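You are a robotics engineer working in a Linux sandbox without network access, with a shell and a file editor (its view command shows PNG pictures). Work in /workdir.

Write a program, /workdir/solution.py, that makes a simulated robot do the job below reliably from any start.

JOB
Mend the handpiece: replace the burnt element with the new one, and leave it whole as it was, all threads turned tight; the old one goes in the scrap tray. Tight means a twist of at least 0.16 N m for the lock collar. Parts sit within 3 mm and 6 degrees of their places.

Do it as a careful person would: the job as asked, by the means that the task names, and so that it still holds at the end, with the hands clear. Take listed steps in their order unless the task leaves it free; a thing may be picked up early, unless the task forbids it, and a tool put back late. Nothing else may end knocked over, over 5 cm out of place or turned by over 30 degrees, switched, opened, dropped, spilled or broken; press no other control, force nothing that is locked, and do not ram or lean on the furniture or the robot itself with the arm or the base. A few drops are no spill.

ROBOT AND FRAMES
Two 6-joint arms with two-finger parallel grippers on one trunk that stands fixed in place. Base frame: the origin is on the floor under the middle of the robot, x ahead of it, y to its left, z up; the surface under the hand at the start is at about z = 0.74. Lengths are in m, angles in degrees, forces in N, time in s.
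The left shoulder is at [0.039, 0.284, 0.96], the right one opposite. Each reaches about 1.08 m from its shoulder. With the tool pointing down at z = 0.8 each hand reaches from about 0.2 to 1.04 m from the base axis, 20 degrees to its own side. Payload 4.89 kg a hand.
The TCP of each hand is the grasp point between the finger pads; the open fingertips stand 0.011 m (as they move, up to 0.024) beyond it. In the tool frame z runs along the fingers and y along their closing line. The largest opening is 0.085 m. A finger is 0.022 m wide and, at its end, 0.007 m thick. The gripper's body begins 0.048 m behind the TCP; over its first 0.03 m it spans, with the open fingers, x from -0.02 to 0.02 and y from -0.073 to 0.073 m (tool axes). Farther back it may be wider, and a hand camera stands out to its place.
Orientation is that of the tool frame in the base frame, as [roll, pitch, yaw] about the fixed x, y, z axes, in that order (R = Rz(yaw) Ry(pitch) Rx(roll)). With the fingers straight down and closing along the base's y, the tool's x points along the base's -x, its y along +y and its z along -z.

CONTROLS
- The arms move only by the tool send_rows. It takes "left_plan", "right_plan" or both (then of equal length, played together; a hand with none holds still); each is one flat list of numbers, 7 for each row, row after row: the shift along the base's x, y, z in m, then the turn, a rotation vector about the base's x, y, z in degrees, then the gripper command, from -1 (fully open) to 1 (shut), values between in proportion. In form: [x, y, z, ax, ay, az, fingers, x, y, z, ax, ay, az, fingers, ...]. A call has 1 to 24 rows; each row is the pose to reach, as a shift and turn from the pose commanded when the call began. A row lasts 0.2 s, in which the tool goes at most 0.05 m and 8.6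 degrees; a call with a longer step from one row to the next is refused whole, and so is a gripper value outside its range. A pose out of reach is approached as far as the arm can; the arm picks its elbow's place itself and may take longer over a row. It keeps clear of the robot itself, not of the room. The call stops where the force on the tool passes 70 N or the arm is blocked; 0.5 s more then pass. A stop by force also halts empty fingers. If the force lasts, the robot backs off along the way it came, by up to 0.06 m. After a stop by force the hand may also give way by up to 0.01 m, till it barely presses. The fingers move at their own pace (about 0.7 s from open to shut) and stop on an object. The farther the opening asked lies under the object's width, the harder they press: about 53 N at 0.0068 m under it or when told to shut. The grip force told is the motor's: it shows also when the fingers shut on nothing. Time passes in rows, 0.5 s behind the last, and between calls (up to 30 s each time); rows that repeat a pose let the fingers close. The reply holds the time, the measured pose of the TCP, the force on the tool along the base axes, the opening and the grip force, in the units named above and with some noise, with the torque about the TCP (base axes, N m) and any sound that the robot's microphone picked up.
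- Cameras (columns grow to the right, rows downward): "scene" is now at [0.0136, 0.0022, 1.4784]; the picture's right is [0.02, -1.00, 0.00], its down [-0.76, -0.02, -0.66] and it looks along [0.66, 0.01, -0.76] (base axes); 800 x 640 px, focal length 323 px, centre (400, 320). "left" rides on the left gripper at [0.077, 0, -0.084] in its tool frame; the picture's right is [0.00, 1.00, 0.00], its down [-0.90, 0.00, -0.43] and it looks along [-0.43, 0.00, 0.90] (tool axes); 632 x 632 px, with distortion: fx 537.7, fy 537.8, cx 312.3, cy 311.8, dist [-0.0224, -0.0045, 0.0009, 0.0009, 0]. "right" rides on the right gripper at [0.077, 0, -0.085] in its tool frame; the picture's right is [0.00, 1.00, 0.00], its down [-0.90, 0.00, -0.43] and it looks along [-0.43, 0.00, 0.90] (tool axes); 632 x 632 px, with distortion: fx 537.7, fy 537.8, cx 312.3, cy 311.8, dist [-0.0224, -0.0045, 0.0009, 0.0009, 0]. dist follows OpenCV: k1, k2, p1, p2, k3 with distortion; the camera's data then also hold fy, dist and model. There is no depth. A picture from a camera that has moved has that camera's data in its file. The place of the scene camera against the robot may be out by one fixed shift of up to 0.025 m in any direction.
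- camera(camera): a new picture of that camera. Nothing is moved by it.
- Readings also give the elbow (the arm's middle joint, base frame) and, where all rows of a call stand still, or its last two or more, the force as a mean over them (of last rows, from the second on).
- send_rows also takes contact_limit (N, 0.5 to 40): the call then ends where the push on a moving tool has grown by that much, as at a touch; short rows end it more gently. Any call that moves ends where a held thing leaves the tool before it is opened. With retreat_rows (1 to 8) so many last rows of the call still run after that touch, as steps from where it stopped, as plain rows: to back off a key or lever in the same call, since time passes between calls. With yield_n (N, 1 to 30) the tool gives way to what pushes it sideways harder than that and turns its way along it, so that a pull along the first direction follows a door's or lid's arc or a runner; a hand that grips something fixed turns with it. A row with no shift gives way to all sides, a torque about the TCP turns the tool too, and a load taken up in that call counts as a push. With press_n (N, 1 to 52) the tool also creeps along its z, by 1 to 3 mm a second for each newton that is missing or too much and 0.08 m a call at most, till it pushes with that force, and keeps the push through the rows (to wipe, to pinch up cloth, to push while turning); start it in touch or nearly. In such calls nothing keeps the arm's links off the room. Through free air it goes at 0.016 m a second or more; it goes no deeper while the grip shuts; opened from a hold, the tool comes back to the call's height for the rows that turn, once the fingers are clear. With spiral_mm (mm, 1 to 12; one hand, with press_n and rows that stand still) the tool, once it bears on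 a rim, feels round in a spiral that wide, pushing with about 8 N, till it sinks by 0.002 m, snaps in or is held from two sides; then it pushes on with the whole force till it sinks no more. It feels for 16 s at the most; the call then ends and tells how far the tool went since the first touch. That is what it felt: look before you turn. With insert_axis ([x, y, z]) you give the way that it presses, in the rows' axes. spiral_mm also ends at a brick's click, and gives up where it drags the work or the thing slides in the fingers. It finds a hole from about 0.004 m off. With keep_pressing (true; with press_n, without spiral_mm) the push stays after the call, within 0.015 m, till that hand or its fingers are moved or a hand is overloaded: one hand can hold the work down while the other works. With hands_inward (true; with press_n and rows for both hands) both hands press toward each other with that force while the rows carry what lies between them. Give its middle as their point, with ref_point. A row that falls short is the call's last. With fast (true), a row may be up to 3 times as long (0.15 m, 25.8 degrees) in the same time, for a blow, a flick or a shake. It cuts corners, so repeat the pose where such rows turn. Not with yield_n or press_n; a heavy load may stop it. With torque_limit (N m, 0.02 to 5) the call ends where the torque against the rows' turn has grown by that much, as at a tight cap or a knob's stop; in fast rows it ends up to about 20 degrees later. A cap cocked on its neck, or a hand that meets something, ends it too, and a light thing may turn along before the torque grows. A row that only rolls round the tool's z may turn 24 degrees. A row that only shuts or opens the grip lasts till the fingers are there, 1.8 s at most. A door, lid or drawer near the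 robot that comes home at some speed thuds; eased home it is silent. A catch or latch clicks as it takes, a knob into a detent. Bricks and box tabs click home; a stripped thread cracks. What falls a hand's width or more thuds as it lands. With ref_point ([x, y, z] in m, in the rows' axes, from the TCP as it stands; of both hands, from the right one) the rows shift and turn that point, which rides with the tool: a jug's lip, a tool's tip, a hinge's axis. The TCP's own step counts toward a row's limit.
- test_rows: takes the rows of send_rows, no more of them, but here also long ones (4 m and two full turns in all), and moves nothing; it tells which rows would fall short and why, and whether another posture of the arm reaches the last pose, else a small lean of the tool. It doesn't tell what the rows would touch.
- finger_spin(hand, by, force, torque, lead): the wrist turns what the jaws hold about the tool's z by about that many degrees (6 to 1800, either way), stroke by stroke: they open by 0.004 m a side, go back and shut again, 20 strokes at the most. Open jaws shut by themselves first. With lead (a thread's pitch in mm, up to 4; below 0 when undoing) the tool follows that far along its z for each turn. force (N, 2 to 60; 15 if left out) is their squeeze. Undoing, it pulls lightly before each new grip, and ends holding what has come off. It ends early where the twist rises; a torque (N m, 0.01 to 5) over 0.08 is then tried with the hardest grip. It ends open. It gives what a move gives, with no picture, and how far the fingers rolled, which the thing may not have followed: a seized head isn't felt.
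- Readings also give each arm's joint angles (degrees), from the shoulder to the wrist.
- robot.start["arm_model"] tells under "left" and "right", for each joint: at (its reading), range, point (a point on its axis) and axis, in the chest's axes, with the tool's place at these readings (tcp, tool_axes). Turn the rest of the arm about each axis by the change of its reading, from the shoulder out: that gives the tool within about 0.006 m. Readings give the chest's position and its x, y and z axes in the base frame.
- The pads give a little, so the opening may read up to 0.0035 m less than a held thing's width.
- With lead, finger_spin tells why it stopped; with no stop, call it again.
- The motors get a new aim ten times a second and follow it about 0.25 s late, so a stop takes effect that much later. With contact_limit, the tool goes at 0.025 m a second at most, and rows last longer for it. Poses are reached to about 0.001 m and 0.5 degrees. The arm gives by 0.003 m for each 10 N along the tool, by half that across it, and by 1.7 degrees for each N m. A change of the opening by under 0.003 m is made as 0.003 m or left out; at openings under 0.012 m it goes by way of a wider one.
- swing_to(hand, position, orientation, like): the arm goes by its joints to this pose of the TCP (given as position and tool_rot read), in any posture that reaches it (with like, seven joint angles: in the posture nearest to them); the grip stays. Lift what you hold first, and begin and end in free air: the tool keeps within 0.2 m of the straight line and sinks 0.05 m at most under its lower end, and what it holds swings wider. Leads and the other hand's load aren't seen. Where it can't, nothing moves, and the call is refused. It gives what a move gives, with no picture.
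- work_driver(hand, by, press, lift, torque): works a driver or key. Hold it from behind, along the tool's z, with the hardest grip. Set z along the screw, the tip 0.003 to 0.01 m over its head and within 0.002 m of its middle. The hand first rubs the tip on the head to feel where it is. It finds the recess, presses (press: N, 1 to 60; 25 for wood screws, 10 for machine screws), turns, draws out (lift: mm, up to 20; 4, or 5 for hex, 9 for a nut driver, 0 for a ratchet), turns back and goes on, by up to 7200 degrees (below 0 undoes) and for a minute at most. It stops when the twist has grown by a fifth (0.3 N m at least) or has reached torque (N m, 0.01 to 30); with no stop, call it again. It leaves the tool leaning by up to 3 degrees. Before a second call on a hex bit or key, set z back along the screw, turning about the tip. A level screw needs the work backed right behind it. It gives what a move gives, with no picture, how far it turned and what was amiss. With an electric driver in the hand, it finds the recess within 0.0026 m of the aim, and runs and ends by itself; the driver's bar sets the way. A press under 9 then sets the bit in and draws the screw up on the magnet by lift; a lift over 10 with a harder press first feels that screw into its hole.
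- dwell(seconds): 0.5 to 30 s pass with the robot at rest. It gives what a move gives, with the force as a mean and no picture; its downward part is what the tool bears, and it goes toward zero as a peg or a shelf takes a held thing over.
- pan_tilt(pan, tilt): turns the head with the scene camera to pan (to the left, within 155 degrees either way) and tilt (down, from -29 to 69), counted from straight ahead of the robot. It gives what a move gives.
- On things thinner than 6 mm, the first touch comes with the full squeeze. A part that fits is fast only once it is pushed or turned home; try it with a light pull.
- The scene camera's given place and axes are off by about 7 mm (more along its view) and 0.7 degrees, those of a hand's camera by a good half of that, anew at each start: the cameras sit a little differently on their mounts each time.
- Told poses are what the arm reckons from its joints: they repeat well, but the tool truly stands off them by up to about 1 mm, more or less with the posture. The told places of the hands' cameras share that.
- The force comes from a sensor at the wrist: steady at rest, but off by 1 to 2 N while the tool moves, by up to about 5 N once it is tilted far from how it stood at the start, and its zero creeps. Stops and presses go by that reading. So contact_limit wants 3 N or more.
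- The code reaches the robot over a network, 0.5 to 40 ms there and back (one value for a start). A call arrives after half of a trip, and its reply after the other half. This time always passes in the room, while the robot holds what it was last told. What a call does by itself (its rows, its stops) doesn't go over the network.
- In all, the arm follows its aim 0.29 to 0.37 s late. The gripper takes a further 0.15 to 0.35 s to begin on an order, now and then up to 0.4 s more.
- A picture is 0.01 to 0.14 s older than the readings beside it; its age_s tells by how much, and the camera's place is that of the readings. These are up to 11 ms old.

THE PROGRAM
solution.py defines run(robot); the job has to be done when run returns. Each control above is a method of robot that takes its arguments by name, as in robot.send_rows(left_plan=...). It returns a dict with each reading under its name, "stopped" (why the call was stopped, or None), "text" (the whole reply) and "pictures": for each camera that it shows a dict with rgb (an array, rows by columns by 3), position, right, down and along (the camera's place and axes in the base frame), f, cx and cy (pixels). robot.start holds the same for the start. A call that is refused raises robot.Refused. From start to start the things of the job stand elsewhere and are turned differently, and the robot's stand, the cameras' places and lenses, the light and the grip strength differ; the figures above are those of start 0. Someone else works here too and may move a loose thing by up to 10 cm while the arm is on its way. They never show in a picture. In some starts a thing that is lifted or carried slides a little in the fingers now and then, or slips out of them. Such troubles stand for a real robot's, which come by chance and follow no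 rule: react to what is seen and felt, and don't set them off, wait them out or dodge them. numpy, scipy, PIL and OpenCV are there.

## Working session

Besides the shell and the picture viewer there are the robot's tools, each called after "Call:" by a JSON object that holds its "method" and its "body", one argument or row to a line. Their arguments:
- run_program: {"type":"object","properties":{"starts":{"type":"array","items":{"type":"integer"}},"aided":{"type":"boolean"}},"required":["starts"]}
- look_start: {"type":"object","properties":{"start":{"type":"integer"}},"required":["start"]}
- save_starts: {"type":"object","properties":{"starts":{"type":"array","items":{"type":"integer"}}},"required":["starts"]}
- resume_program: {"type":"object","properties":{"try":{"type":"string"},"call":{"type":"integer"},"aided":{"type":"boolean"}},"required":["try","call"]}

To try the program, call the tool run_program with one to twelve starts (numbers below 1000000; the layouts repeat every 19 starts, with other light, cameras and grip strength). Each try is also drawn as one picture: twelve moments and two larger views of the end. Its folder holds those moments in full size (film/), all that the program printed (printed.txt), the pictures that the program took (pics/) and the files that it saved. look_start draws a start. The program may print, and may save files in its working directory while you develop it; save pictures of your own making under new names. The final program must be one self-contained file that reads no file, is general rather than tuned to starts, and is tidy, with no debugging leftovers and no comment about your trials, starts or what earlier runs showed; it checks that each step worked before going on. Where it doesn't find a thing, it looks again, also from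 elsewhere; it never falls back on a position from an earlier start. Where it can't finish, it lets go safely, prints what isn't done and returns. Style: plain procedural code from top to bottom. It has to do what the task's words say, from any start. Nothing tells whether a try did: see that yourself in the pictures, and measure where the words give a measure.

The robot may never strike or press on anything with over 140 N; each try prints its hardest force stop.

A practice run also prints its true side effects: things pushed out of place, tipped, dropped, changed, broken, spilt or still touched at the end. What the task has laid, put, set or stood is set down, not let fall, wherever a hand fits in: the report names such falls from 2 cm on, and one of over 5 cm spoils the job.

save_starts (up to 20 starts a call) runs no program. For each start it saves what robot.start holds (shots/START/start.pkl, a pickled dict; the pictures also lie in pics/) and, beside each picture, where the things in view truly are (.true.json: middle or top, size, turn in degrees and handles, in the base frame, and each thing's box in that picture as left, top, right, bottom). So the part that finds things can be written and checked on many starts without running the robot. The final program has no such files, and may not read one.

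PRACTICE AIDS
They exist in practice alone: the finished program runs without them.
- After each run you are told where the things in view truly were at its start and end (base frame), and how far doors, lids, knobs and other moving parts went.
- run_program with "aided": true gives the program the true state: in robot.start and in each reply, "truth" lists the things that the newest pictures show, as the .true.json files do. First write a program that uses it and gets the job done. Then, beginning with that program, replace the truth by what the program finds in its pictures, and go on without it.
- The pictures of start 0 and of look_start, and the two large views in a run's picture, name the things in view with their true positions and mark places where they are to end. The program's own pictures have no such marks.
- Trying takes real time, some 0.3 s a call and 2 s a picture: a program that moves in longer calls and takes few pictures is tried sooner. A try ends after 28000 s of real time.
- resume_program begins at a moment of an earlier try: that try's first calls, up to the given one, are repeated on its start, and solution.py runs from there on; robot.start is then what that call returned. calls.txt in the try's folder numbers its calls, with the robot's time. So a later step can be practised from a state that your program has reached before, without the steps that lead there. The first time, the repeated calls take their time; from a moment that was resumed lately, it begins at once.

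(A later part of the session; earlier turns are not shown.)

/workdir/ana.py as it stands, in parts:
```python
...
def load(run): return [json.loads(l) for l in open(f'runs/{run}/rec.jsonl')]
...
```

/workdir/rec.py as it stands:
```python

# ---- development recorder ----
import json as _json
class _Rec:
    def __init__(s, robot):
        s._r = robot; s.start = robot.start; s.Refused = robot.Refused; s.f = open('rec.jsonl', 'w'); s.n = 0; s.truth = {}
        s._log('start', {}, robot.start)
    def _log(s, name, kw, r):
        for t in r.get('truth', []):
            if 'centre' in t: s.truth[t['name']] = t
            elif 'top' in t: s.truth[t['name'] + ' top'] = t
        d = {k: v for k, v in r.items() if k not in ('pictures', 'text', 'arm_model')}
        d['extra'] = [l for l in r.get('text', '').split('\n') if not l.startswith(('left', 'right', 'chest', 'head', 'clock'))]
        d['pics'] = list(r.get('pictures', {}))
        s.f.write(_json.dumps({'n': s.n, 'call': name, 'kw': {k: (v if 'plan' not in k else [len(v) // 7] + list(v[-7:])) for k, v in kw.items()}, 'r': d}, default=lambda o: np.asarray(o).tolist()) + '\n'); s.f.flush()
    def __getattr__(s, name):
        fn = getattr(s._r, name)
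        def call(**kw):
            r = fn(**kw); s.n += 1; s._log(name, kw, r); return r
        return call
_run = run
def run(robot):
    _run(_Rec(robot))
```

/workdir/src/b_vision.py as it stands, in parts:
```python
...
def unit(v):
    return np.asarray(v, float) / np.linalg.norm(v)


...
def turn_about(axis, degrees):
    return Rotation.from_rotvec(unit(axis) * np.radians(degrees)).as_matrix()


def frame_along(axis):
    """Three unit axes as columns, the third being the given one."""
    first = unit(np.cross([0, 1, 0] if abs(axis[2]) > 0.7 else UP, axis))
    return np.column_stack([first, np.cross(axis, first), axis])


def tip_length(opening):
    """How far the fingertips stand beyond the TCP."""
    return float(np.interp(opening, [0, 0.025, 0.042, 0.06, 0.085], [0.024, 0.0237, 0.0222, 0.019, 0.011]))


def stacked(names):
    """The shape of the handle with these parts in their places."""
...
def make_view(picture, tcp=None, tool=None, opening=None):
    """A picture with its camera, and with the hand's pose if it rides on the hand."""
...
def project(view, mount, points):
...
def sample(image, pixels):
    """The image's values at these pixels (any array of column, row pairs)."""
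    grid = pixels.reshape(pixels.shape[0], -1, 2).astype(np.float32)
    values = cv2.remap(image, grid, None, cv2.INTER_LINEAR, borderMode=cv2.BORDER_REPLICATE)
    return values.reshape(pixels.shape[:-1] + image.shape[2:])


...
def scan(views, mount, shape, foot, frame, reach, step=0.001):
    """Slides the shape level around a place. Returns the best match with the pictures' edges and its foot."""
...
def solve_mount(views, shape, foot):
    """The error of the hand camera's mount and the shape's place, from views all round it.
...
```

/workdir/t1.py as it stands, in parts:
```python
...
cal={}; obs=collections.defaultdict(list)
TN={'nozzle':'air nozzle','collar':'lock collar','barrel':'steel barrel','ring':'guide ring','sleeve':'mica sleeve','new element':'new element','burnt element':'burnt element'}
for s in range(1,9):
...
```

```bash
cd /workdir && cat > t4.py <<'E'
from ana import *
np.set_printoptions(precision=2,suppress=True,linewidth=200)
for s in (1,2,5):
    L=load(f'014_start{s}')
    r=L[0]['r']; p=np.array(r['right_position']); R=Rot.from_euler('xyz',r['right_tool_rot'],degrees=True)
    print(s)
    for c in L[1:]:
        if 'right_plan' not in c['kw']: continue
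        v=c['kw']['right_plan']; r=c['r']
        p=p+v[1:4]; R=Rot.from_rotvec(np.radians(v[4:7]))*R
        m=np.array(r['right_position']); M=Rot.from_euler('xyz',r['right_tool_rot'],degrees=True)
        if (c['n']<24 or 92<c['n']<112 and s==1): print(c['n'],v[0],np.array(v[1:4])*1e3,round(v[6]),'err',(m-p)*1e3,np.degrees((M*R.inv()).as_rotvec()),r['right_force'],r['right_finger_force'],bool(r['stopped']))
        if r['stopped'] or 'press_n' in c['kw']: p,R=m,M
E
python t4.py
```

```text
1
1 6 [ 72.4 171.3 -65.5] 0 err [-0.3  0.  -0.5] [-0.1 -0.   0.1] [0.1, 0.1, 0.3] 0.1 False
5 3 [  0.   0. -80.] 0 err [-0.6  0.3  0.2] [0.  0.  0.1] [-0.3, 0.4, 0.6] 0.0 False
7 5 [0. 0. 0.] 90 err [-0.2 -0.5  0.3] [0.1 0.1 0. ] [0.3, 0.4, 0.5] 0.0 False
9 5 [0. 0. 0.] 90 err [-0.3  0.   0.2] [-0.1  0.2 -0.1] [0.5, 0.4, 0.5] 0.1 False
11 14 [0. 0. 0.] -270 err [-0.1 -0.6 -0.2] [-0.1  0.  -0.3] [0.0, 0.8, 0.3] 0.1 False
13 5 [0. 0. 0.] 90 err [-0.2 -0.3  0. ] [ 0.1 -0.1 -0.1] [0.1, 0.2, -0.4] 0.1 False
14 2 [  0.   0. -20.] 0 err [-0.4 -0.2  0.2] [ 0.1 -0.1  0. ] [-0.4, 0.7, -0.1] 0.1 False
15 6 [  0.   0. -49.] 0 err [-0.6  0.  -0.3] [ 0.1 -0.1  0. ] [0.2, 0.5, 0.2] 0.1 False
16 5 [0. 0. 0.] 0 err [-0.6  0.  -0.2] [ 0.1 -0.1  0. ] [0.1, 0.3, 0.5] 39.6 False
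17 2 [0.  0.  1.5] 0 err [-0.6 -0.1 -1.1] [ 0.1 -0.1  0. ] [0.2, 0.4, -2.7] 39.9 False
18 2 [0.  0.  1.5] 0 err [-0.6 -0.1 -2.6] [ 0.1 -0.1  0. ] [0.3, 0.8, -5.8] 40.3 False
19 2 [0.  0.  1.5] 0 err [-0.6 -0.1 -4. ] [ 0.1 -0.   0. ] [0.1, 0.7, -11.7] 39.7 False
20 2 [0.  0.  1.5] 0 err [-0.5 -0.1 -4.4] [ 0.1 -0.1 -0.1] [-0.3, 0.6, -12.5] 39.9 False
21 2 [0.  0.  1.5] 0 err [-0.2 -0.3 -4. ] [ 0.1 -0.1 -0.1] [0.1, 0.4, -12.2] 39.6 False
22 2 [0.  0.  1.5] 0 err [0.2 0.  0.2] [ 0.1 -0.2 -0.1] [0.0, 0.6, -0.4] 39.6 False
23 2 [ 0.  0. 25.] 0 err [-0.1 -0.1 -0.1] [ 0.1 -0.1  0. ] [0.2, 0.0, -0.2] 39.4 False
93 2 [  0.   0. -40.] 0 err [0.4 0.4 0.4] [0. 0. 0.] [-0.6, 0.2, 0.3] 0.1 False
94 4 [0. 0. 0.] 0 err [0.4 0.4 0.4] [0. 0. 0.] [-0.4, 0.3, 0.1] 18.0 False
95 3 [ 0.  0. 25.] 0 err [ 0.5 -0.7  0.2] [0. 0. 0.] [0.0, 0.2, 0.0] 18.2 False
97 5 [-170.   40.    0.] 0 err [ 0.3 -0.4  0.1] [0. 0. 0.] [0.0, 0.7, -0.3] 18.7 False
98 6 [   0.    0. -184.] 0 err [ 0.3 -0.6 -0.1] [0. 0. 0.] [0.4, 0.1, 0.3] 18.0 False
100 14 [  0.   0. -25.] 0 err [ 0.4 -0.8 10.2] [0. 0. 0.] [0.3, 0.2, 0.5] 17.9 True
101 4 [0. 0. 0.] 0 err [0. 0. 0.] [0. 0. 0.] [0.4, 0.3, 0.4] 0.1 False
102 3 [ 0.  0. 70.] 0 err [0.  0.5 0.4] [0. 0. 0.] [0.2, 0.5, -0.3] 0.0 False
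104 6 [ -0.4   0.8 183.8] 0 err [0.1 0.2 0.3] [0. 0. 0.] [0.8, 0.0, -0.5] 0.1 False
105 5 [170. -40.   0.] 0 err [ 0.3  0.3 -0.1] [0. 0. 0.] [-0.7, 0.6, -0.1] 0.1 False
106 2 [  0.   0. -30.] 0 err [0.1 0.2 0.5] [0. 0. 0.] [0.2, 0.4, 0.1] 0.0 False
108 2 [  0.   0. -10.] 0 err [0.2 0.  0. ] [0. 0. 0.] [0.1, 0.2, 0.5] 0.0 False
109 3 [  0.   0. -65.] 0 err [0.1 0.3 0. ] [0. 0. 0.] [0.0, 0.5, 0.6] 0.1 False
110 4 [0. 0. 0.] 0 err [0.1 0.3 0. ] [0. 0. 0.] [0.1, 0.6, 0.2] 18.8 False
111 6 [ 0.  0. 75.] 0 err [0.3 0.6 0.3] [0. 0. 0.] [0.2, 0.6, -0.4] 19.0 False
2
1 6 [  62.3  141.6 -118. ] 0 err [ 0.1 -0.2  0. ] [-0.  0.  0.] [-0.1, -0.6, 0.6] 0.1 False
5 3 [  0.   0. -80.] 0 err [-0.4  0.3  0.2] [-0.  0.  0.] [0.1, -0.3, 0.8] 0.1 False
7 5 [0. 0. 0.] 90 err [0.  0.3 0.3] [0.  0.1 0. ] [0.2, 0.0, 0.6] 0.1 False
9 5 [0. 0. 0.] 90 err [0.1 0.3 0.4] [-0.1  0.1  0.1] [-0.1, -0.4, 0.6] 0.1 False
11 14 [0. 0. 0.] -270 err [-0.1 -0.1  0.5] [-0.1  0.  -0. ] [-0.1, -0.2, 0.3] 0.1 False
13 5 [0. 0. 0.] 90 err [-0.3 -0.1  0.4] [ 0.  -0.1  0.1] [0.0, -0.2, 0.3] 0.1 False
14 2 [  0.   0. -20.] 0 err [0.  0.1 0. ] [ 0.  -0.1  0.1] [-0.3, 0.0, 0.8] 0.1 False
15 6 [  0.   0. -49.] 0 err [0.1 0.  0. ] [ 0.  -0.2  0.1] [0.3, -0.2, 0.9] 0.0 False
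16 5 [0. 0. 0.] 0 err [0.1 0.  0.1] [ 0.  -0.2  0.1] [0.2, -0.4, 1.2] 48.9 False
17 2 [0.  0.  1.5] 0 err [ 0.1  0.  -0.9] [ 0.  -0.2  0.1] [0.4, -0.2, -0.8] 48.8 False
18 2 [0.  0.  1.5] 0 err [ 0.1 -0.1 -2.4] [ 0.  -0.1  0.1] [0.3, 0.0, -5.1] 49.0 False
19 2 [0.  0.  1.5] 0 err [ 0.2  0.  -3.8] [ 0.  -0.1  0.1] [0.2, 0.3, -8.3] 48.8 False
20 2 [0.  0.  1.5] 0 err [ 0.2  0.  -5.3] [ 0.  -0.1  0.1] [-0.2, 0.2, -14.5] 49.2 False
21 2 [0.  0.  1.5] 0 err [ 0.3  0.  -6.7] [ 0.  -0.1  0.1] [-0.1, 0.2, -17.7] 48.6 False
22 2 [0.  0.  1.5] 0 err [ 0.2 -0.2 -7.7] [-0.  -0.   0.1] [-0.3, 0.3, -22.8] 48.9 False
23 2 [0.  0.  1.5] 0 err [ 0.5 -0.1 -6.4] [ 0.  -0.1  0.1] [-0.8, 0.3, -19.7] 48.9 False
5
1 6 [ 42.  170.7 -99. ] 0 err [-0.2  0.6  0. ] [-0.  -0.1 -0. ] [-0.5, -0.4, 0.5] 0.0 False
5 3 [  0.   0. -80.] 0 err [ 0.2  0.2 -0.3] [ 0.1 -0.1  0. ] [0.2, -0.2, 0.1] 0.0 False
7 5 [0. 0. 0.] 90 err [ 0.   0.2 -0.3] [ 0.2 -0.   0. ] [-0.2, 0.3, 0.7] 0.3 False
9 5 [0. 0. 0.] 90 err [ 0.   0.3 -0.3] [-0.1 -0.   0.2] [-0.3, 0.1, 0.2] 0.0 False
11 14 [0. 0. 0.] -270 err [-0.2  0.2 -0.1] [ 0.2  0.1 -0.3] [-0.2, 0.3, 0.4] 0.0 False
13 5 [0. 0. 0.] 90 err [-0.2  0.   0. ] [-0.1 -0.1 -0. ] [0.1, 0.2, 0.2] 0.1 False
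14 2 [  0.   0. -20.] 0 err [-0.3  0.2  0.1] [-0.1 -0.1 -0. ] [0.3, 0.1, 0.4] 0.1 False
15 6 [  0.   0. -49.] 0 err [0.2 0.4 0.2] [-0.  -0.2  0. ] [0.0, -0.2, 0.4] 0.1 False
16 5 [0. 0. 0.] 0 err [0.1 0.4 0.3] [-0.1 -0.2 -0. ] [0.1, -0.3, 0.7] 38.9 False
17 2 [0.  0.  1.5] 0 err [ 0.1  0.4 -0.8] [-0.1 -0.2 -0. ] [0.2, -0.4, -1.5] 38.5 False
18 2 [0.  0.  1.5] 0 err [ 0.1  0.5 -2.2] [-0.1 -0.2 -0. ] [0.0, -0.3, -5.2] 38.7 False
19 2 [0.  0.  1.5] 0 err [ 0.2  0.5 -3.6] [-0.1 -0.1 -0. ] [0.0, 0.2, -11.7] 39.0 False
20 2 [0.  0.  1.5] 0 err [ 0.2  0.5 -5. ] [-0.1 -0.1 -0. ] [0.0, 0.1, -14.9] 38.5 False
21 2 [0.  0.  1.5] 0 err [ 0.3  0.6 -6.5] [-0.  -0.1  0. ] [-0.4, 0.4, -17.9] 39.0 False
22 2 [0.  0.  1.5] 0 err [ 0.3  0.2 -5.1] [-0.  -0.1  0. ] [-0.1, 0.4, -18.1] 38.4 False
23 2 [0.  0.  1.5] 0 err [-0.4 -0.7 -0.4] [-0.  -0.2  0. ] [0.3, 0.2, 2.5] 38.5 False
```

```bash
cd /workdir && cat t2.py t3.py | head -60; python - <<'E'
import pickle
s=pickle.load(open('shots/3/start.pkl','rb'))
print([k for k in s]); print(s['arm_model']['right'])
E
grep -h -o '"stopped": "[^"]*"' runs/014_start*/rec.jsonl | sed 's/[0-9.]\+/N/g' | sort | uniq -c
```

```text
from off import *
V=views_of('014_start2','left')
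A=np.array([0.569,-0.097,0.74]); Z=np.zeros(6)
print([(v['n']) for v in V])
sh=stacked(['barrel','collar','nozzle'])
def rect(v,A,z0,z1,shape,s=8):
    xs=np.arange(-25,25,1/s); zs=np.arange(z1,z0,-1/s)
    P=A+np.stack([np.tile(xs,(len(zs),1)),0*np.tile(xs,(len(zs),1)),np.tile(zs[:,None],(1,len(xs)))],-1)*MM
    im=cv2.remap(cv2.imread(v['file']),project(v,Z,P).astype(np.float32),None,cv2.INTER_CUBIC)
    im=(255*(im/255)**0.6).astype(np.uint8)
    for z in range(z0,z1,2):
        y=int((z1-z)*s); cv2.line(im,(0,y),(18 if z%10==0 else 8,y),(0,0,255),1)
        if z%10==0: cv2.putText(im,str(z),(8,y-2),0,0.4,(0,0,255))
    for x in range(-20,21,5): cv2.line(im,(int((x+25)*s),0),(int((x+25)*s),12),(0,0,255)); cv2.line(im,(int((x+25)*s),len(zs)-12),(int((x+25)*s),len(zs)),(0,0,255))
    return im
best=max(((fit([V[0]],sh,lambda x:(A+[dx,0,dz]+x[:3],np.eye(3),Z),[.003,.003,.003]),dx,dz) for dx in(-.004,0,.004) for dz in (-.006,-.003,0,.003,.006)),key=lambda t:t[0][1])
print(best); A1=A+[best[1],0,best[2]]+best[0][0]
sheet('v/a.png',[rect(V[0],A1,110,232,sh),rect(V[3],A1,70,192,sh),rect(V[8],A1,150,272,sh),rect(V[2],A1,40,162,sh)],4)
from off import *
import pickle
ims=[]
for s in (1,8,9,11,15,3):
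    d=pickle.load(open(f'shots/{s}/start.pkl','rb')); v=make_view(d['pictures']['scene'])
    t={x['name']:x for x in json.load(open(f'shots/{s}/pics/000_scene.true.json'))['things']}; A=np.array(t['lock collar']['centre']); A[2]=.74
    g=np.stack(np.meshgrid(np.arange(.45,-.4,-.0025),np.arange(.65,-.65,-.0025),[0],indexing='ij'),-1)[:,:,0]+A
    im=sample(v['rgb'],project(v,np.zeros(6),g))[:,:,::-1].astype(np.uint8).copy()
    im[20::40,::4]=255; im[::4,20::40]=255
    ims.append(im)
sheet('v/a.png',ims,3)
['stopped', 'text', 'clock', 'left_position', 'left_tool_rot', 'left_force', 'left_torque', 'left_opening', 'left_finger_force', 'left_joint angles', 'left_elbow', 'right_position', 'right_tool_rot', 'right_force', 'right_torque', 'right_opening', 'right_finger_force', 'right_joint angles', 'right_elbow', 'chest position', 'chest axes', 'head pan, tilt', 'pictures', 'arm_model']
{'at': [4.52, 2.97, 0.0, 85.73, 88.65, 90.05, 4.61], 'range': [[-170.0, 170.0], [-95.0, 112.0], [0.0, 0.0], [2.0, 164.0], [-66.0, 273.0], [-170.0, 170.0], [-175.0, 175.0]], 'point': [[0.06, -0.42, 0.0], [0.0491, -0.2824, 0.0], [0.0491, -0.2824, 0.0], [0.0814, -0.4113, 0.4244], [0.4721, -0.3804, 0.4333], [0.4621, -0.2538, 0.4333], [0.5617, -0.246, 0.3332]], 'axis': [[0.0, 0.0, 1.0], [-0.0788, 0.9969, 0.0], [0.0, 0.0, 0.0], [-0.0788, 0.9969, 0.0], [0.0788, -0.9969, 0.0], [-0.9969, -0.0788, 0.0009], [-0.0008, -0.001, -1.0]], 'slides': [False, False, False, False, False, False, False], 'tcp': [0.5616, -0.2461, 0.1912], 'tool_axes': [[-1.0, 0.0016, 0.0008], [0.0016, 1.0, -0.001], [-0.0008, -0.001, -1.0]]}
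     16 "stopped": "stopped in row N (right hand): it sank and bears again, or is held from two sides; the commanded pose is now the measured one"
     90 "stopped": "stopped in row N (right hand): the force on the tool changed by as much as was asked; the commanded pose now lies on the row's line, as far along as the tool got"
      3 "stopped": "stopped in row N (right hand): the held thing left the tool; the commanded pose is now the measured one"
      5 "stopped": "stopped in row N (right hand): the torque grew by the amount asked; the commanded pose is now the measured one"
```

Call:
{"method": "save_starts", "body": {
  "starts": [19,20,21,22,23,24,25,26,27,28,29,30,31,32,33,34,35,36,37,38]
}}

```text
shots/19: start.pkl, pics/000_scene.true.json, pics/000_right.true.json, pics/000_left.true.json
shots/20: start.pkl, pics/000_scene.true.json, pics/000_right.true.json, pics/000_left.true.json
shots/21: start.pkl, pics/000_scene.true.json, pics/000_right.true.json, pics/000_left.true.json
shots/22: start.pkl, pics/000_scene.true.json, pics/000_right.true.json, pics/000_left.true.json
shots/23: start.pkl, pics/000_scene.true.json, pics/000_right.true.json, pics/000_left.true.json
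shots/24: start.pkl, pics/000_scene.true.json, pics/000_right.true.json, pics/000_left.true.json
shots/25: start.pkl, pics/000_scene.true.json, pics/000_right.true.json, pics/000_left.true.json
shots/26: start.pkl, pics/000_scene.true.json, pics/000_right.true.json, pics/000_left.true.json
shots/27: start.pkl, pics/000_scene.true.json, pics/000_right.true.json, pics/000_left.true.json
shots/28: start.pkl, pics/000_scene.true.json, pics/000_right.true.json, pics/000_left.true.json
shots/29: start.pkl, pics/000_scene.true.json, pics/000_right.true.json, pics/000_left.true.json
shots/30: start.pkl, pics/000_scene.true.json, pics/000_right.true.json, pics/000_left.true.json
shots/31: start.pkl, pics/000_scene.true.json, pics/000_right.true.json, pics/000_left.true.json
shots/32: start.pkl, pics/000_scene.true.json, pics/000_right.true.json, pics/000_left.true.json
shots/33: start.pkl, pics/000_scene.true.json, pics/000_right.true.json, pics/000_left.true.json
shots/34: start.pkl, pics/000_scene.true.json, pics/000_right.true.json, pics/000_left.true.json
shots/35: start.pkl, pics/000_scene.true.json, pics/000_right.true.json, pics/000_left.true.json
shots/36: start.pkl, pics/000_scene.true.json, pics/000_right.true.json, pics/000_left.true.json
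shots/37: start.pkl, pics/000_scene.true.json, pics/000_right.true.json, pics/000_left.true.json
shots/38: start.pkl, pics/000_scene.true.json, pics/000_right.true.json, pics/000_left.true.json
```

```bash
cd /workdir && cat > t5.py <<'E'
from off import *
import pickle
ims=[];out=[]
for s in range(39):
    d=pickle.load(open(f'shots/{s}/start.pkl','rb')); v=make_view(d['pictures']['scene'])
    t={x['name']:x for x in json.load(open(f'shots/{s}/pics/000_scene.true.json'))['things']}; A=np.array(t['lock collar']['centre']); A[2]=.74
    g=np.stack(np.meshgrid(np.arange(0.25,1.0,.004),np.arange(-.6,.6,.004),[0.755],indexing='ij'),-1)[:,:,0]
    im=sample(v['rgb'],project(v,np.zeros(6),g))
    r,gr,b=im.transpose(2,0,1)+5
    m=((gr>1.03*r)&(gr>b*0.95)).astype(np.float32)
    sc=cv2.blur(m,(31,31)); i=np.unravel_index(sc.argmax(),sc.shape)
    e=(g[i]-A)[:2]*1e3; top=sc.max(); sc[np.linalg.norm(g-g[i],axis=2)<0.13]=0
    red=(r>2.0*gr)&(r>2*b); rs=cv2.blur(red.astype(np.float32),(31,23)); j=np.unravel_index(rs.argmax(),rs.shape)
    out.append([*e,top,sc.max(),*((g[j]-t['scrap tray']['top'])[:2]*1e3),rs.max(),np.median((r/gr)[30:60,100:200]),(r/gr)[j],(r/b)[j]])
o=np.array(out); print(o.min(0)); print(np.median(o,0)); print(o.max(0))
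E
python t5.py
```

```text
Traceback (most recent call last):
  File "/workdir/t5.py", line 14, in <module>
    out.append([*e,top,sc.max(),*((g[j]-t['scrap tray']['top'])[:2]*1e3),rs.max(),np.median((r/gr)[30:60,100:200]),(r/gr)[j],(r/b)[j]])
                                        ~~~~~~~~~~~~~~~^^^^^^^
KeyError: 'top'
```

```bash
cd /workdir && for s in $(seq 0 38); do python - <<E
import json
T=json.load(open('shots/$s/pics/000_scene.true.json'))['things']
print($s,[x['name']+('' if 'centre' in x else ':top') for x in T if x['name'] not in ('steel barrel','new element','lock collar','air nozzle')])
E
done | awk '{$1="";print}' | sort | uniq -c
sed -i "s/t\['scrap tray'\]\['top'\]/t['scrap tray'].get('top',t['scrap tray'].get('centre'))/" t5.py; python t5.py
```

```text
      3  ['scrap tray:top', 'clamped handle', 'scrap tray', 'spares tray']
      2  ['scrap tray:top', 'clamped handle', 'spares tray', 'scrap tray']
      1  ['scrap tray:top', 'clamped handle', 'spares tray']
      1  ['scrap tray:top', 'clamped handle']
      1  ['scrap tray:top', 'handpiece leaflet']
      2  ['scrap tray:top', 'scrap tray', 'clamped handle', 'spares tray']
      1  ['scrap tray:top', 'scrap tray', 'clamped handle']
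      1  ['scrap tray:top', 'scrap tray', 'screen cloth', 'clamped handle', 'spares tray']
      1  ['scrap tray:top', 'scrap tray', 'screen cloth']
      1  ['scrap tray:top', 'scrap tray', 'spares tray', 'clamped handle', 'screen cloth']
      2  ['scrap tray:top', 'scrap tray', 'spares tray', 'screen cloth']
      1  ['scrap tray:top', 'scrap tray', 'spares tray']
      4  ['scrap tray:top', 'scrap tray']
      1  ['scrap tray:top', 'spares tray', 'clamped handle', 'handpiece leaflet', 'scrap tray']
      3  ['scrap tray:top', 'spares tray', 'clamped handle', 'scrap tray', 'handpiece leaflet']
      3  ['scrap tray:top', 'spares tray', 'clamped handle', 'scrap tray']
      1  ['scrap tray:top', 'spares tray', 'clamped handle']
      1  ['scrap tray:top', 'spares tray', 'handpiece leaflet', 'clamped handle']
      1  ['scrap tray:top', 'spares tray', 'scrap tray', 'clamped handle', 'grey barrel plug', 'screen cloth', 'red banana plug']
      1  ['scrap tray:top', 'spares tray', 'scrap tray', 'clamped handle', 'screen cloth']
      2  ['scrap tray:top', 'spares tray', 'scrap tray', 'clamped handle']
      1  ['scrap tray:top', 'spares tray']
      4  ['scrap tray:top']
[-26.   -23.     0.5    0.05 -16.   -24.     0.73   1.08   2.16   2.24]
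[-9.   -1.    0.81  0.38  0.   -4.    0.94  1.17  2.43  2.65]
[287.   445.     1.     1.    21.    20.     1.     1.31   2.81   3.5 ]
```

```bash
cd /workdir && cat > t5.py <<'E'
from off import *
import pickle
ims=[];out=[]
for s in range(39):
    d=pickle.load(open(f'shots/{s}/start.pkl','rb')); v=make_view(d['pictures']['scene'])
    T=json.load(open(f'shots/{s}/pics/000_scene.true.json'))['things']
    t={x['name']:x for x in T}; A=np.array(t['lock collar']['centre']); A[2]=.755
    S=np.array([x['top'] for x in T if 'top' in x][0])
    g=np.stack(np.meshgrid(np.arange(0.25,0.9,.004),np.arange(-.5,.5,.004),[0.755],indexing='ij'),-1)[:,:,0]
    im=sample(v['rgb'],project(v,np.zeros(6),g))+5
    im=im/np.median(im,(0,1))
    r,gr,b=im.transpose(2,0,1)
    m=((gr>1.2*r)&(b>1.3*r)&(r<0.6)).astype(np.float32)
    sc=cv2.blur(m,(31,31)); i=np.unravel_index(sc.argmax(),sc.shape)
    e=(g[i]-A)[:2]*1e3; top=sc.max(); sc[np.linalg.norm(g-g[i],axis=2)<0.13]=0
    red=(r>1.55*gr)&(r>1.15*b); rs=cv2.blur(red.astype(np.float32),(31,23)); j=np.unravel_index(rs.argmax(),rs.shape)
    near=np.linalg.norm(g-A-[-.04,0,0],axis=2)<.02
    out.append([*e,top,sc.max(),*((g[j]-S)[:2]*1e3),rs.max(),(r/gr)[j],(r/b)[j],np.median((gr/r)[near]),np.median((b/r)[near]),np.median(r[near])])
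o=np.array(out); print(o.min(0)); print(np.median(o,0)); print(o.max(0))
E
python t5.py
```

```text
[-26.   -23.     0.76   0.19 -16.   -24.     0.9    1.93   1.52   1.37   1.61   0.31]
[-9.   -1.    0.8   0.4   0.   -5.    0.96  2.09  1.68  1.4   1.68  0.41]
[ 8.   19.    0.83  0.79 21.   20.    1.    2.18  1.78  1.44  1.73  0.46]
```

```bash
cd /workdir && cat > src/a_head.py <<'E'
"""Mends the hot air handpiece: takes it apart, swaps the burnt element for the new one and rebuilds it.

The right hand does all the work. Its camera finds the parts by fitting their outlines to the pictures' edges;
heights and seats are checked by touch.
"""

from types import SimpleNamespace

import cv2
import numpy as np
from scipy.optimize import least_squares
from scipy.spatial.transform import Rotation

MM = 0.001
UP = np.array([0.0, 0.0, 1.0])
LEVEL = np.eye(3)
TABLE_HEIGHT = 0.74
WIDEST = 0.085
PALM = 0.048
PITCH = 0.0025
TIGHT = 0.27

# Round parts in mm above their foot. Cones: (low, high, lower radius, upper radius). Rims: (height, radius).
ELEMENT = {"cones": [(0, 14, 8, 8), (14, 70, 6.6, 6.6)], "rims": [(0, 8), (14, 8), (70, 6.6)]}
SHAPES = {
    "handle": {"cones": [(62, 88, 17.2, 17.2), (88, 99, 17, 19.2), (99, 114, 19.2, 19.2), (114, 124, 15.4, 15.4)],
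               "rims": [(62, 17.2), (88, 17.2), (114, 19.2), (124, 15.4), (124, 8.4)]},
    "burnt element": ELEMENT,
    "new element": ELEMENT,
    "sleeve": {"cones": [(0, 50, 9.55, 9.55)], "rims": [(0, 9.55), (0, 8.35), (50, 9.55), (50, 8.35)]},
    "ring": {"cones": [(0, 12, 9.55, 9.55)], "rims": [(0, 9.55), (0, 7.15), (12, 9.55), (12, 7.15)]},
    "barrel": {"cones": [(0, 2, 14.5, 14.5), (2, 76, 11.4, 11.4)],
               "rims": [(0, 14.5), (0, 10.2), (2, 14.5), (2, 11.4), (76, 11.4), (76, 10.2)]},
    "collar": {"cones": [(0, 19, 20.7, 20.7)], "rims": [(0, 20.7), (0, 16), (19, 20.7), (19, 13.7)]},
    "nozzle": {"cones": [(0, 14, 13.1, 13.1), (14, 24, 13.1, 4.15), (24, 40, 4.15, 4.15)],
               "rims": [(0, 13.1), (0, 11.8), (14, 13.1), (24, 4.15), (40, 4.15), (40, 3.3)]},
}

# seat: the foot's height over the table when fitted; hold: the TCP's height over the foot when gripped;
# squeeze: how far under its width the jaws are closed on it.
PARTS = {
    "burnt element": {"seat": 0.114, "length": 0.070, "width": 0.0132, "hold": 0.061, "squeeze": 0.010},
    "new element": {"seat": 0.114, "length": 0.070, "width": 0.0132, "hold": 0.061, "squeeze": 0.010},
    "sleeve": {"seat": 0.124, "length": 0.050, "width": 0.0192, "hold": 0.046, "squeeze": 0.004},
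    "ring": {"seat": 0.174, "length": 0.012, "width": 0.0192, "hold": 0.0255, "squeeze": 0.004},
    "barrel": {"seat": 0.124, "length": 0.076, "width": 0.0228, "hold": 0.066, "squeeze": 0.006},
    "collar": {"seat": 0.116, "length": 0.019, "width": 0.0412, "hold": 0.032, "squeeze": 0.012},
    "nozzle": {"seat": 0.188, "length": 0.040, "width": 0.0268, "hold": 0.025, "squeeze": 0.010},
}
COVERS = ["sleeve", "ring", "barrel", "collar", "nozzle"]


class Trouble(Exception):
    """A step did not work."""


class Slipped(Trouble):
    """The part is no longer in the fingers."""
E
cat > src/c_motion.py <<'E'


# ---------------------------------------------------------------- moving the hand

def tool_frame(yaw, tilt=0.0):
    """Fingers down and camera toward the robot, then tilted forward about the closing line and turned by yaw."""
    return turn_about(UP, yaw) @ turn_about([0, 1, 0], -tilt) @ np.diag([-1.0, 1.0, -1.0])


def yaw_of(tool):
    return float(np.degrees(np.arctan2(-tool[0, 1], tool[1, 1])))


def turn_between(first, second):
    return Rotation.from_matrix(second @ first.T).as_rotvec()


def hand_pose(job):
    return (np.array(job.reading["right_position"]),
            Rotation.from_euler("xyz", job.reading["right_tool_rot"], degrees=True).as_matrix())


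def hand_height(job):
    return job.reading["right_position"][2]


def upward_force(job):
    return job.reading["right_force"][2]


def send(job, path, **options):
    """Runs the right hand through these poses, keeping track of the commanded one. Tells whether it was stopped."""
    rows, last = [], np.zeros(3)
    for position, tool in path:
        turn = np.degrees(turn_between(job.tool, tool))
        last = turn - 360 * unit(turn) if np.linalg.norm(turn - last) > 180 else turn
        rows += [*(position - job.aim), *last, 1 - 2 * job.gap / WIDEST]
    job.reading = job.robot.send_rows(right_plan=[float(value) for value in rows], **options)
    stopped = job.reading["stopped"]
    if stopped and "row's line" in stopped:
        way = unit(path[-1][0] - job.aim)
        job.aim = job.aim + way * ((hand_pose(job)[0] - job.aim) @ way)
    elif stopped or "press_n" in options:
        job.aim, job.tool = hand_pose(job)
    else:
        job.aim, job.tool = path[-1]
    if job.held and not holding(job, job.held):
        name, job.held = job.held, None
        raise Slipped(f"the {name} slipped out of the fingers")
    if stopped and not options:
        raise Trouble(f"the arm was stopped ({stopped})")
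    return bool(stopped)


def holding(job, name):
    return job.reading["right_finger_force"] > 4 and -0.006 < job.reading["right_opening"] - PARTS[name]["width"] < 0.003


def path_to(job, position, tool, step):
    """Poses on the straight way; the turn about the vertical never passes the wrist's limit behind."""
    swing = yaw_of(tool) - yaw_of(job.tool)
    lean = turn_between(job.tool, turn_about(UP, -swing) @ tool)
    count = int(max(np.linalg.norm(position - job.aim) / step, (abs(swing) + np.degrees(np.linalg.norm(lean))) / 8)) + 1
    return [(job.aim + share * (position - job.aim),
             turn_about(UP, share * swing) @ Rotation.from_rotvec(share * lean).as_matrix() @ job.tool)
            for share in np.arange(1, count + 1) / count]


def move(job, position, tool=None, step=0.04):
    """Moves through free air and checks that the hand got there."""
    tool = job.tool if tool is None else tool
    for _ in range(3):
        path = path_to(job, position, tool, step)
        for first in range(0, len(path), 20):
            part = path[first:first + 20]
            send(job, part + part[-1:])
        reached, turned = hand_pose(job)
        error = turn_between(tool, turned)
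        if np.linalg.norm(reached - position) < 0.0015 and np.linalg.norm(error) < 0.012:
            job.aim = position + 0.3 * (reached - position)
            job.tool = Rotation.from_rotvec(0.3 * error).as_matrix() @ tool
            return
        job.aim, job.tool = reached, turned
    raise Trouble("the hand can't get to its place")


def nudge(job, rise):
    """Shifts the aim up or down, whether or not the hand is free to follow."""
    send(job, [(job.aim + rise * UP, job.tool)] * 3)


def roll(job, degrees, rise=0.0, step=20, **options):
    """Turns the hand about its own axis, anticlockwise as seen from above."""
    count = int(abs(degrees) / step) + 1
    return send(job, [(job.aim + share * rise * UP, job.tool @ turn_about(UP, -share * degrees))
                      for share in np.arange(1, count + 1) / count], **options)


def set_gap(job, gap):
    job.gap = gap
    send(job, [(job.aim, job.tool)] * 6)


def travel(job, position, tool):
    """Goes up, across and down, so that the hand and its load pass over the handpiece."""
    height = job.base[2] + 0.23 + 0.025 + (0.075 if job.held else 0.025)
    if job.aim[2] < height - 0.002:
        move(job, np.append(job.aim[:2], height))
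    move(job, np.append(position[:2], max(height, position[2])), tool)
    if position[2] < height:
        move(job, position, tool)


def lower(job, height, limit=3.5, step=0.0015):
    """Goes straight down to this height, or until something is touched. Tells whether something was."""
    while job.aim[2] > height + 1e-6:
        depth = min(job.aim[2] - height, 22 * step)
        if send(job, path_to(job, job.aim - depth * UP, job.tool, step), contact_limit=limit):
            return True
    return False


def line_up(job, position, tool):
    """Comes down the last few millimetres to a pose in short moves that take out the arm's sideways error."""
    move(job, position + 0.006 * UP, tool)
    for height in (0.004, 0.002, 0, 0.0015, 0, 0.0015, 0):
        job.aim[:2] = hand_pose(job)[0][:2]
        send(job, [(position + height * UP, job.tool)] * 2)
        if height == 0 and np.linalg.norm((hand_pose(job)[0] - position)[:2]) < 0.00025:
            break


def snapshot(job):
    picture = job.robot.camera(camera="right")["pictures"]["right"]
    return make_view(picture, *hand_pose(job), job.reading["right_opening"])


def clear_left_arm(job):
    shift = np.array([0.38, 0.55, 1.2]) - job.reading["left_position"]
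    count = int(np.linalg.norm(shift) / 0.04) + 1
    rows = [float(value) for k in range(1, count + 1) for value in (*(shift * k / count), 0, 0, 0, -1)]
    job.reading = job.robot.send_rows(left_plan=rows)
E
cat > src/d_task.py <<'E'


# ---------------------------------------------------------------- finding things

def level_grid(centre, half_x, half_y, step):
    x, y = np.meshgrid(np.arange(-half_x, half_x, step), np.arange(-half_y, half_y, step), indexing="ij")
    return centre + np.stack([x, y, 0 * x], -1)


def holder_candidates(job):
    """Places where the head camera sees something of the holder's size and dark green, best first."""
    view = make_view(job.robot.camera(camera="scene")["pictures"]["scene"])
    grid = level_grid(np.array([0.6, 0, TABLE_HEIGHT + 0.015]), 0.3, 0.5, 0.004)
    colour = sample(view["rgb"], project(view, np.zeros(6), grid)) + 5
    red, green, blue = (colour / np.median(colour, (0, 1))).transpose(2, 0, 1)
    dark_green = (abs(green / red - 1.45) < 0.22) & (abs(blue / red - 1.7) < 0.35) & (red < 0.6)
    cover = cv2.blur(dark_green.astype(np.float32), (31, 31), borderType=cv2.BORDER_CONSTANT)
    places = []
    while cover.max() > 0.35 and len(places) < 2:
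        place = grid[np.unravel_index(cover.argmax(), cover.shape)]
        cover[np.linalg.norm(grid - place, axis=2) < 0.13] = 0
        places.append(np.append(place[:2], TABLE_HEIGHT))
    return places


def measure_handpiece(job, guess, reach):
    """Looks at the handpiece from all round, to find both its axis and how the camera sits on the hand."""
    shape = stacked(job.fitted)
    job.gap = WIDEST
    travel(job, guess + 0.36 * UP, tool_frame(0))
    views = [snapshot(job)]
    score, foot = scan(views, job.mount, shape, guess, LEVEL, reach)
    note("scan", score, foot)
    if score < 0.25:
        return False
    for yaw, tilt, ahead, height in ((0, 0, 0, 0.28), (-90, 0, 0, 0.28), (0, 20, -0.03, 0.27), (90, 0, 0, 0.28),
                                     (170, 0, 0, 0.28)):
        move(job, foot + [ahead, 0, height], tool_frame(yaw, tilt))
        views.append(snapshot(job))
    mount, foot, share = solve_mount(views, shape, foot)
    note("mount", mount * 1e3, foot * 1e3, share)
    if share < 0.45:
        return False
    job.mount, job.base = mount, foot
    error = feel_top(job)
    note("felt", error * 1e3)
    job.base = foot + error * UP
    job.mount[:3] += error * UP @ views[0]["axes"]
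    return True


def find_handpiece(job):
    clear_left_arm(job)
    for pan, tilt in ((0, 49), (20, 55), (-20, 55)):
        job.reading = job.robot.pan_tilt(pan=pan, tilt=tilt)
        for guess in holder_candidates(job):
            if measure_handpiece(job, guess, 0.048):
                return
        travel(job, np.array([0.4, -0.45, 1.2]), tool_frame(0))
    raise Trouble("the handpiece is not to be seen")


def survey(job):
    job.gap = WIDEST
    views = []
    for offset in ((-0.1, 0.18), (-0.1, 0), (-0.1, -0.18)):
        travel(job, job.base + [offset[0] + 0.03, offset[1], 0.33], tool_frame(0, -20))
        views.append(snapshot(job))
    return views


def look_closely(job, name, foot):
    """Looks at a standing part from two sides. Returns its foot, or None if it isn't there."""
    job.gap = WIDEST
    views = []
    over = foot + (PARTS[name]["length"] + 0.05) * UP
    over[2] = max(over[2], job.base[2] + 0.1)
    travel(job, over, tool_frame(90))
    views.append(snapshot(job))
    move(job, over, tool_frame(0))
    views.append(snapshot(job))
    score, found = scan(views, job.mount, SHAPES[name], foot, LEVEL, 0.012, 0.0005)
    shift, share = fit(views, SHAPES[name], lambda x: (found + x, LEVEL, job.mount), [0.002, 0.002, 0.0005], (3, 2, 2))
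    note("look", name, score, share, (found + shift - foot) * 1e3)
    return found + shift if share > 0.3 else None


# ---------------------------------------------------------------- handling parts

def stack_top(job):
    return job.base[2] + max([0.124] + [PARTS[name]["seat"] + PARTS[name]["length"] for name in job.fitted])


def seat_of(job, name):
    return job.base + PARTS[name]["seat"] * UP


def feel_top(job):
    """Touches the top of the handpiece with the shut fingers. Tells how much higher it is than it should be."""
    expected = stack_top(job) + tip_length(0)
    over = np.append(job.base[:2], expected + 0.02)
    move(job, np.append(job.aim[:2], max(job.aim[2], over[2])))
    move(job, over, tool_frame(0))
    set_gap(job, 0)
    rest = upward_force(job)
    lower(job, expected + 0.007) or lower(job, expected - 0.008, 3, 0.0008)
    return hand_height(job) - expected


def grip(job, name, foot, axis=UP):
    """Closes the fingers on a part and notes how it sits in them."""
    set_gap(job, PARTS[name]["width"] - PARTS[name]["squeeze"])
    note("grip", name, job.reading["right_opening"], job.reading["right_finger_force"], job.reading["right_force"])
    if not holding(job, name):
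        raise Slipped(f"the fingers missed the {name}")
    position, tool = hand_pose(job)
    job.held, job.foot_in_hand, job.axis_in_hand = name, (foot - position) @ tool * [1, 0, 1], axis @ tool


def let_go(job, name):
    job.held = None
    set_gap(job, PARTS[name]["width"] + 0.014)


def grip_from_above(job, name, foot):
    part = PARTS[name]
    job.gap = part["width"] + 0.016
    move(job, foot + (part["length"] + 0.035) * UP, tool_frame(0))
    if lower(job, foot[2] + part["hold"] + 0.006, 5, 0.004):
        raise Trouble(f"something is in the way of the fingers at the {name}")
    line_up(job, foot + part["hold"] * UP, tool_frame(0))
    grip(job, name, foot)


def pull_free(job):
    """Pulls a push fit apart, but never so hard that the holder would lift."""
    rest, start = upward_force(job), hand_height(job)
    most = 0
    for _ in range(24):
        nudge(job, 0.0012)
        load = rest - upward_force(job)
        most = max(most, load)
        if load > 27:
            break
        if hand_height(job) - start > 0.007 and load < 3:
            note("pulled", most)
            return
    nudge(job, hand_height(job) - job.aim[2])
    raise Trouble(f"the {job.held} does not come off")


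def feel_palm(job):
    """Lowers the open hand round the collar until its palm meets the barrel. Returns the lowest safe TCP."""
    lowest = stack_top(job) - PALM
    job.gap = PARTS["collar"]["width"] + 0.012
    travel(job, np.append(job.base[:2], lowest + 0.035), tool_frame(0))
    lower(job, lowest + 0.005, 4, 0.003) or lower(job, lowest - 0.004, 3, 0.0008)
    note("palm", (hand_height(job) - lowest) * 1e3)
    if abs(hand_height(job) - lowest) > 0.003:
        raise Trouble("the hand can't get round the collar")
    return np.append(job.base[:2], hand_height(job) + 0.0005)


def grip_collar(job, position, yaw):
    move(job, position + 0.004 * UP)
    roll(job, yaw - yaw_of(job.tool))
    line_up(job, position, tool_frame(yaw))
    grip(job, "collar", seat_of(job, "collar") + job.unscrewed / 360 * PITCH * UP)


def unscrew_collar(job):
    lowest = feel_palm(job)
    for _ in range(8):
        grip_collar(job, lowest, -135)
        roll(job, 20, 20 / 360 * PITCH, 5)
        roll(job, 280, 280 / 360 * PITCH)
        job.unscrewed += 300
        start = hand_height(job)
        nudge(job, 0.003)
        note("stroke", (hand_height(job) - start) * 1e3, upward_force(job))
        if hand_height(job) - start > 0.002:
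            return
        nudge(job, -0.003)
        let_go(job, "collar")
    raise Trouble("the collar does not come off")


def screw_collar(job):
    lowest = feel_palm(job)
    turned = 0
    for _ in range(8):
        grip_collar(job, lowest + 0.003 * UP, 165)
        nudge(job, -0.001)
        stiff = roll(job, -300, -300 / 360 * PITCH, 14, torque_limit=0.1)
        turned += 165 - yaw_of(job.tool)
        let_go(job, "collar")
        if stiff:
            break
    grip_collar(job, lowest, 60)
    rest = job.reading["right_torque"][2]
    for k in range(40):
        roll(job, -3)
        nudge(job, 0)
        if job.reading["right_torque"][2] - rest > TIGHT:
            break
    note("tight", turned, k, rest, job.reading["right_torque"][2])
    let_go(job, "collar")


def check_hold(job):
    name = job.held
    view = snapshot(job)
    position, tool = hand_pose(job)
    foot, frame = position + tool @ job.foot_in_hand, frame_along(tool @ job.axis_in_hand)
    x, share = fit([view], SHAPES[name], lambda x: (foot + tool @ x, frame, job.mount), [0.001, 0.001, 0.003], (4, 3, 2))
    note("hold", name, x * 1e3, share)


def check_stack(job):
    job.gap = WIDEST
    travel(job, np.append(job.base[:2], stack_top(job) + 0.05), tool_frame(0))
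    view = snapshot(job)
    x, share = fit([view], stacked(job.fitted), lambda x: (job.base + x, LEVEL, job.mount), [0.002, 0.002, 0.0001], (4, 3, 2))
    note("stack", len(job.fitted), x * 1e3, share)


def take_off(job, name):
    check_stack(job)
    if name == "collar":
        unscrew_collar(job)
    else:
        grip_from_above(job, name, seat_of(job, name))
        pull_free(job)
    job.fitted.remove(name)
    move(job, np.append(job.aim[:2], stack_top(job) + job.foot_in_hand[2] + 0.015), step=0.012)
    check_hold(job)


def set_down(job, spot, tool):
    name = job.held
    position = spot - tool @ job.foot_in_hand
    travel(job, position + 0.02 * UP, tool)
    check_hold(job)
    touched = lower(job, position[2] - 0.008, 3)
    note("set", name, touched, (hand_height(job) - position[2]) * 1e3)
    let_go(job, name)
    move(job, job.aim + 0.06 * UP, step=0.02)


def put_on(job, name):
    tool = tool_frame(0)
    seated = seat_of(job, name) - tool @ job.foot_in_hand
    mouth = stack_top(job) + job.foot_in_hand[2]
    travel(job, np.append(seated[:2], mouth + 0.025) + [0.022, 0, 0], tool)
    check_hold(job)
    move(job, np.append(seated[:2], mouth + 0.025), tool)
    line_up(job, np.append(seated[:2], mouth + 0.002), tool)
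    allowed = {"collar": 0.0095, "nozzle": 0.009}.get(name, 0.002)
    for _ in range(3):
        touched = lower(job, seated[2] - 0.004)
        note("lowered", name, touched, (hand_pose(job)[0] - seated) * 1e3, job.reading["right_force"])
        if hand_height(job) - seated[2] < allowed:
            break
        send(job, [(job.aim, job.tool)] * 4, press_n=8, spiral_mm=3)
        note("spiral", (hand_pose(job)[0] - seated) * 1e3, job.reading["right_tool_rot"])
        if hand_height(job) - seated[2] < allowed:
            break
    else:
        raise Trouble(f"the {name} does not go on")
    let_go(job, name)
    job.fitted.append(name)
    if name == "collar":
        job.unscrewed = 1080
        screw_collar(job)
    move(job, np.append(job.aim[:2], stack_top(job) + 0.05), step=0.02)
    error = feel_top(job)
    note("top", name, error * 1e3)
    if name in ("nozzle", "new element"):
        level = hand_height(job) - error
        for _ in range(25):
            nudge(job, -0.0012)
            note("  push", round((hand_height(job) - level) * 1e3, 1), upward_force(job), job.reading.get("heard"))
            if upward_force(job) > 32:
                break


def scrap(job, tray):
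    name = "burnt element"
    check_stack(job)
    tool = tool_frame(90, 55)
    foot = seat_of(job, name)
    position = foot + 0.052 * UP - 0.017 * tool[:, 2] - 0.005 * tool[:, 0]
    job.gap = 0.03
    travel(job, position, tool)
    grip(job, name, foot)
    pull_free(job)
    job.fitted.remove(name)
    tool = tool_frame(150, -35)
    set_down(job, tray + 0.012 * UP - 0.035 * tool @ job.axis_in_hand, tool)


def run(robot):
    job = SimpleNamespace(robot=robot, reading=robot.start, gap=WIDEST, held=None, mount=np.zeros(6), unscrewed=0,
                          base=np.array([0.6, 0, TABLE_HEIGHT]), fitted=["burnt element"] + COVERS)
    job.aim, job.tool = hand_pose(job)
    try:
        find_handpiece(job)
        views = survey(job)
        score, spare = scan(views[1:], job.mount, ELEMENT, job.base + [-0.04, -0.18, 0.004], LEVEL, 0.1)
        note("spare", score, spare)
        grid = level_grid(job.base + [0, 0.2, 0.028], 0.2, 0.2, 0.002)
        colour = sample(views[0]["rgb"], project(views[0], job.mount, grid)) + 5
        red, green, blue = (colour / np.median(colour, (0, 1))).transpose(2, 0, 1)
        tray = np.median(grid[(red > 1.55 * green) & (red > 1.15 * blue)], 0) - 0.024 * UP
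        note("tray", tray)
        spots = {name: job.base + [-0.17, y, 0] for name, y in zip(COVERS, (0, 0.09, -0.09, 0.18, -0.18))}
        spots["new element"] = spare
        for name in reversed(COVERS):
            take_off(job, name)
            set_down(job, spots[name], tool_frame(0))
        scrap(job, tray)
        for name in ["new element"] + COVERS:
            check_stack(job)
            foot = look_closely(job, name, spots[name])
            if foot is None:
                raise Trouble(f"{name} not found")
            grip_from_above(job, name, foot)
            move(job, job.aim + 0.03 * UP, step=0.012)
            check_hold(job)
            put_on(job, name)
        check_stack(job)
        survey(job)
        print("done")
    except Trouble as trouble:
        print("Not done:", trouble, job.reading["clock"])
        if not job.held:
            robot.dwell(seconds=3)
            survey(job)
E
cat > dev.py <<'E'

_LOG = open('log.txt', 'w')
np.set_printoptions(precision=2, suppress=True, linewidth=200)
def note(*a):
    print(_N[0], *[round(x, 3) if isinstance(x, (float, np.floating)) else x for x in a], file=_LOG); _LOG.flush()
_N = [0]
E
sed -i 's/r = fn(\*\*kw); s.n += 1;/r = fn(**kw); s.n += 1; _N[0] = s.n;/' rec.py
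cat > mk.sh <<'E'
#!/bin/bash
cd /workdir
if [ "$1" = final ]; then cat src/*.py | grep -v '^ *note(' > solution.py; else cat src/*.py dev.py $2 rec.py > solution.py; fi
python -m py_compile solution.py; python -m pyflakes solution.py 2>/dev/null; wc -l solution.py
E
chmod +x mk.sh; ./mk.sh dev
```

```text
832 solution.py
```

Call:
{"method": "run_program", "body": {
  "starts": [9,10],
  "aided": true
}}

```text
start 9: the program ran to its end; ended at 960 s after 623 calls; force stops 0; side effects: none; picture: runs/016_start9/film.png
truly, at the start (base frame, m): steel barrel middle [0.558, -0.015, 0.902], turned -93.0 degrees; new element middle [0.504, -0.184, 0.779], turned -103.0 degrees; lock collar middle [0.558, -0.015, 0.865], turned -93.0 degrees; air nozzle middle [0.558, -0.015, 0.948], turned -93.0 degrees; scrap tray top [0.583, 0.201, 0.744], turned -108.0 degrees; scrap tray middle [0.583, 0.201, 0.754], turned -108.0 degrees; screen cloth middle [0.587, 0.484, 0.761], its own corners [[0.69, 0.488, 0.746], [0.652, 0.509, 0.741], [0.504, 0.556, 0.741], [0.596, 0.38, 0.747]], 24% lying open; clamped handle middle [0.558, -0.015, 0.802], turned -93.0 degrees; spares tray middle [0.523, -0.24, 0.75], turned -103.0 degrees
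truly, at the end (base frame, m): steel barrel middle [0.558, -0.015, 0.902], turned -93.0 degrees; lock collar middle [0.558, -0.015, 0.865], turned -134.0 degrees; air nozzle middle [0.558, -0.015, 0.948], turned -93.0 degrees; burnt element middle [0.58, 0.205, 0.752], turned 66.0 degrees; scrap tray top [0.581, 0.202, 0.744], turned -108.0 degrees; spares tray middle [0.523, -0.24, 0.75], turned -103.0 degrees; clamped handle middle [0.558, -0.015, 0.802], turned -93.0 degrees; grey barrel plug middle [0.488, -0.48, 0.745], turned 87.0 degrees; red banana plug middle [0.483, -0.5, 0.745], turned 87.0 degrees
done

start 10: the program ran to its end; ended at 422 s after 270 calls; force stops 0; side effects: none; picture: runs/016_start10/film.png
truly, at the start (base frame, m): steel barrel middle [0.576, -0.147, 0.902], turned -95.0 degrees; new element middle [0.52, -0.273, 0.779], turned -94.0 degrees; lock collar middle [0.576, -0.147, 0.865], turned -95.0 degrees; air nozzle middle [0.576, -0.147, 0.948], turned -95.0 degrees; scrap tray top [0.616, 0.013, 0.744], turned -116.0 degrees; scrap tray middle [0.616, 0.013, 0.754], turned -116.0 degrees
truly, at the end (base frame, m): mica sleeve middle [0.407, -0.147, 0.765], turned -94.0 degrees; guide ring middle [0.406, -0.058, 0.746], turned -95.0 degrees; steel barrel middle [0.407, -0.238, 0.778], turned -103.0 degrees; new element middle [0.52, -0.273, 0.779], turned -94.0 degrees; lock collar middle [0.406, 0.032, 0.749], turned -135.0 degrees; air nozzle middle [0.407, -0.328, 0.76], turned -94.0 degrees; burnt element middle [0.609, 0.008, 0.752], turned -123.0 degrees; scrap tray top [0.616, 0.013, 0.744], turned -116.0 degrees; spares tray middle [0.548, -0.325, 0.75], turned -94.0 degrees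; clamped handle middle [0.576, -0.147, 0.802], turned -95.0 degrees; handpiece leaflet middle [0.853, -0.375, 0.873], turned -87.0 degrees; grey barrel plug middle [0.489, -0.61, 0.745], turned 85.0 degrees; red banana plug middle [0.484, -0.63, 0.745], turned 85.0 degrees
Not done: new element not found 410.5
```

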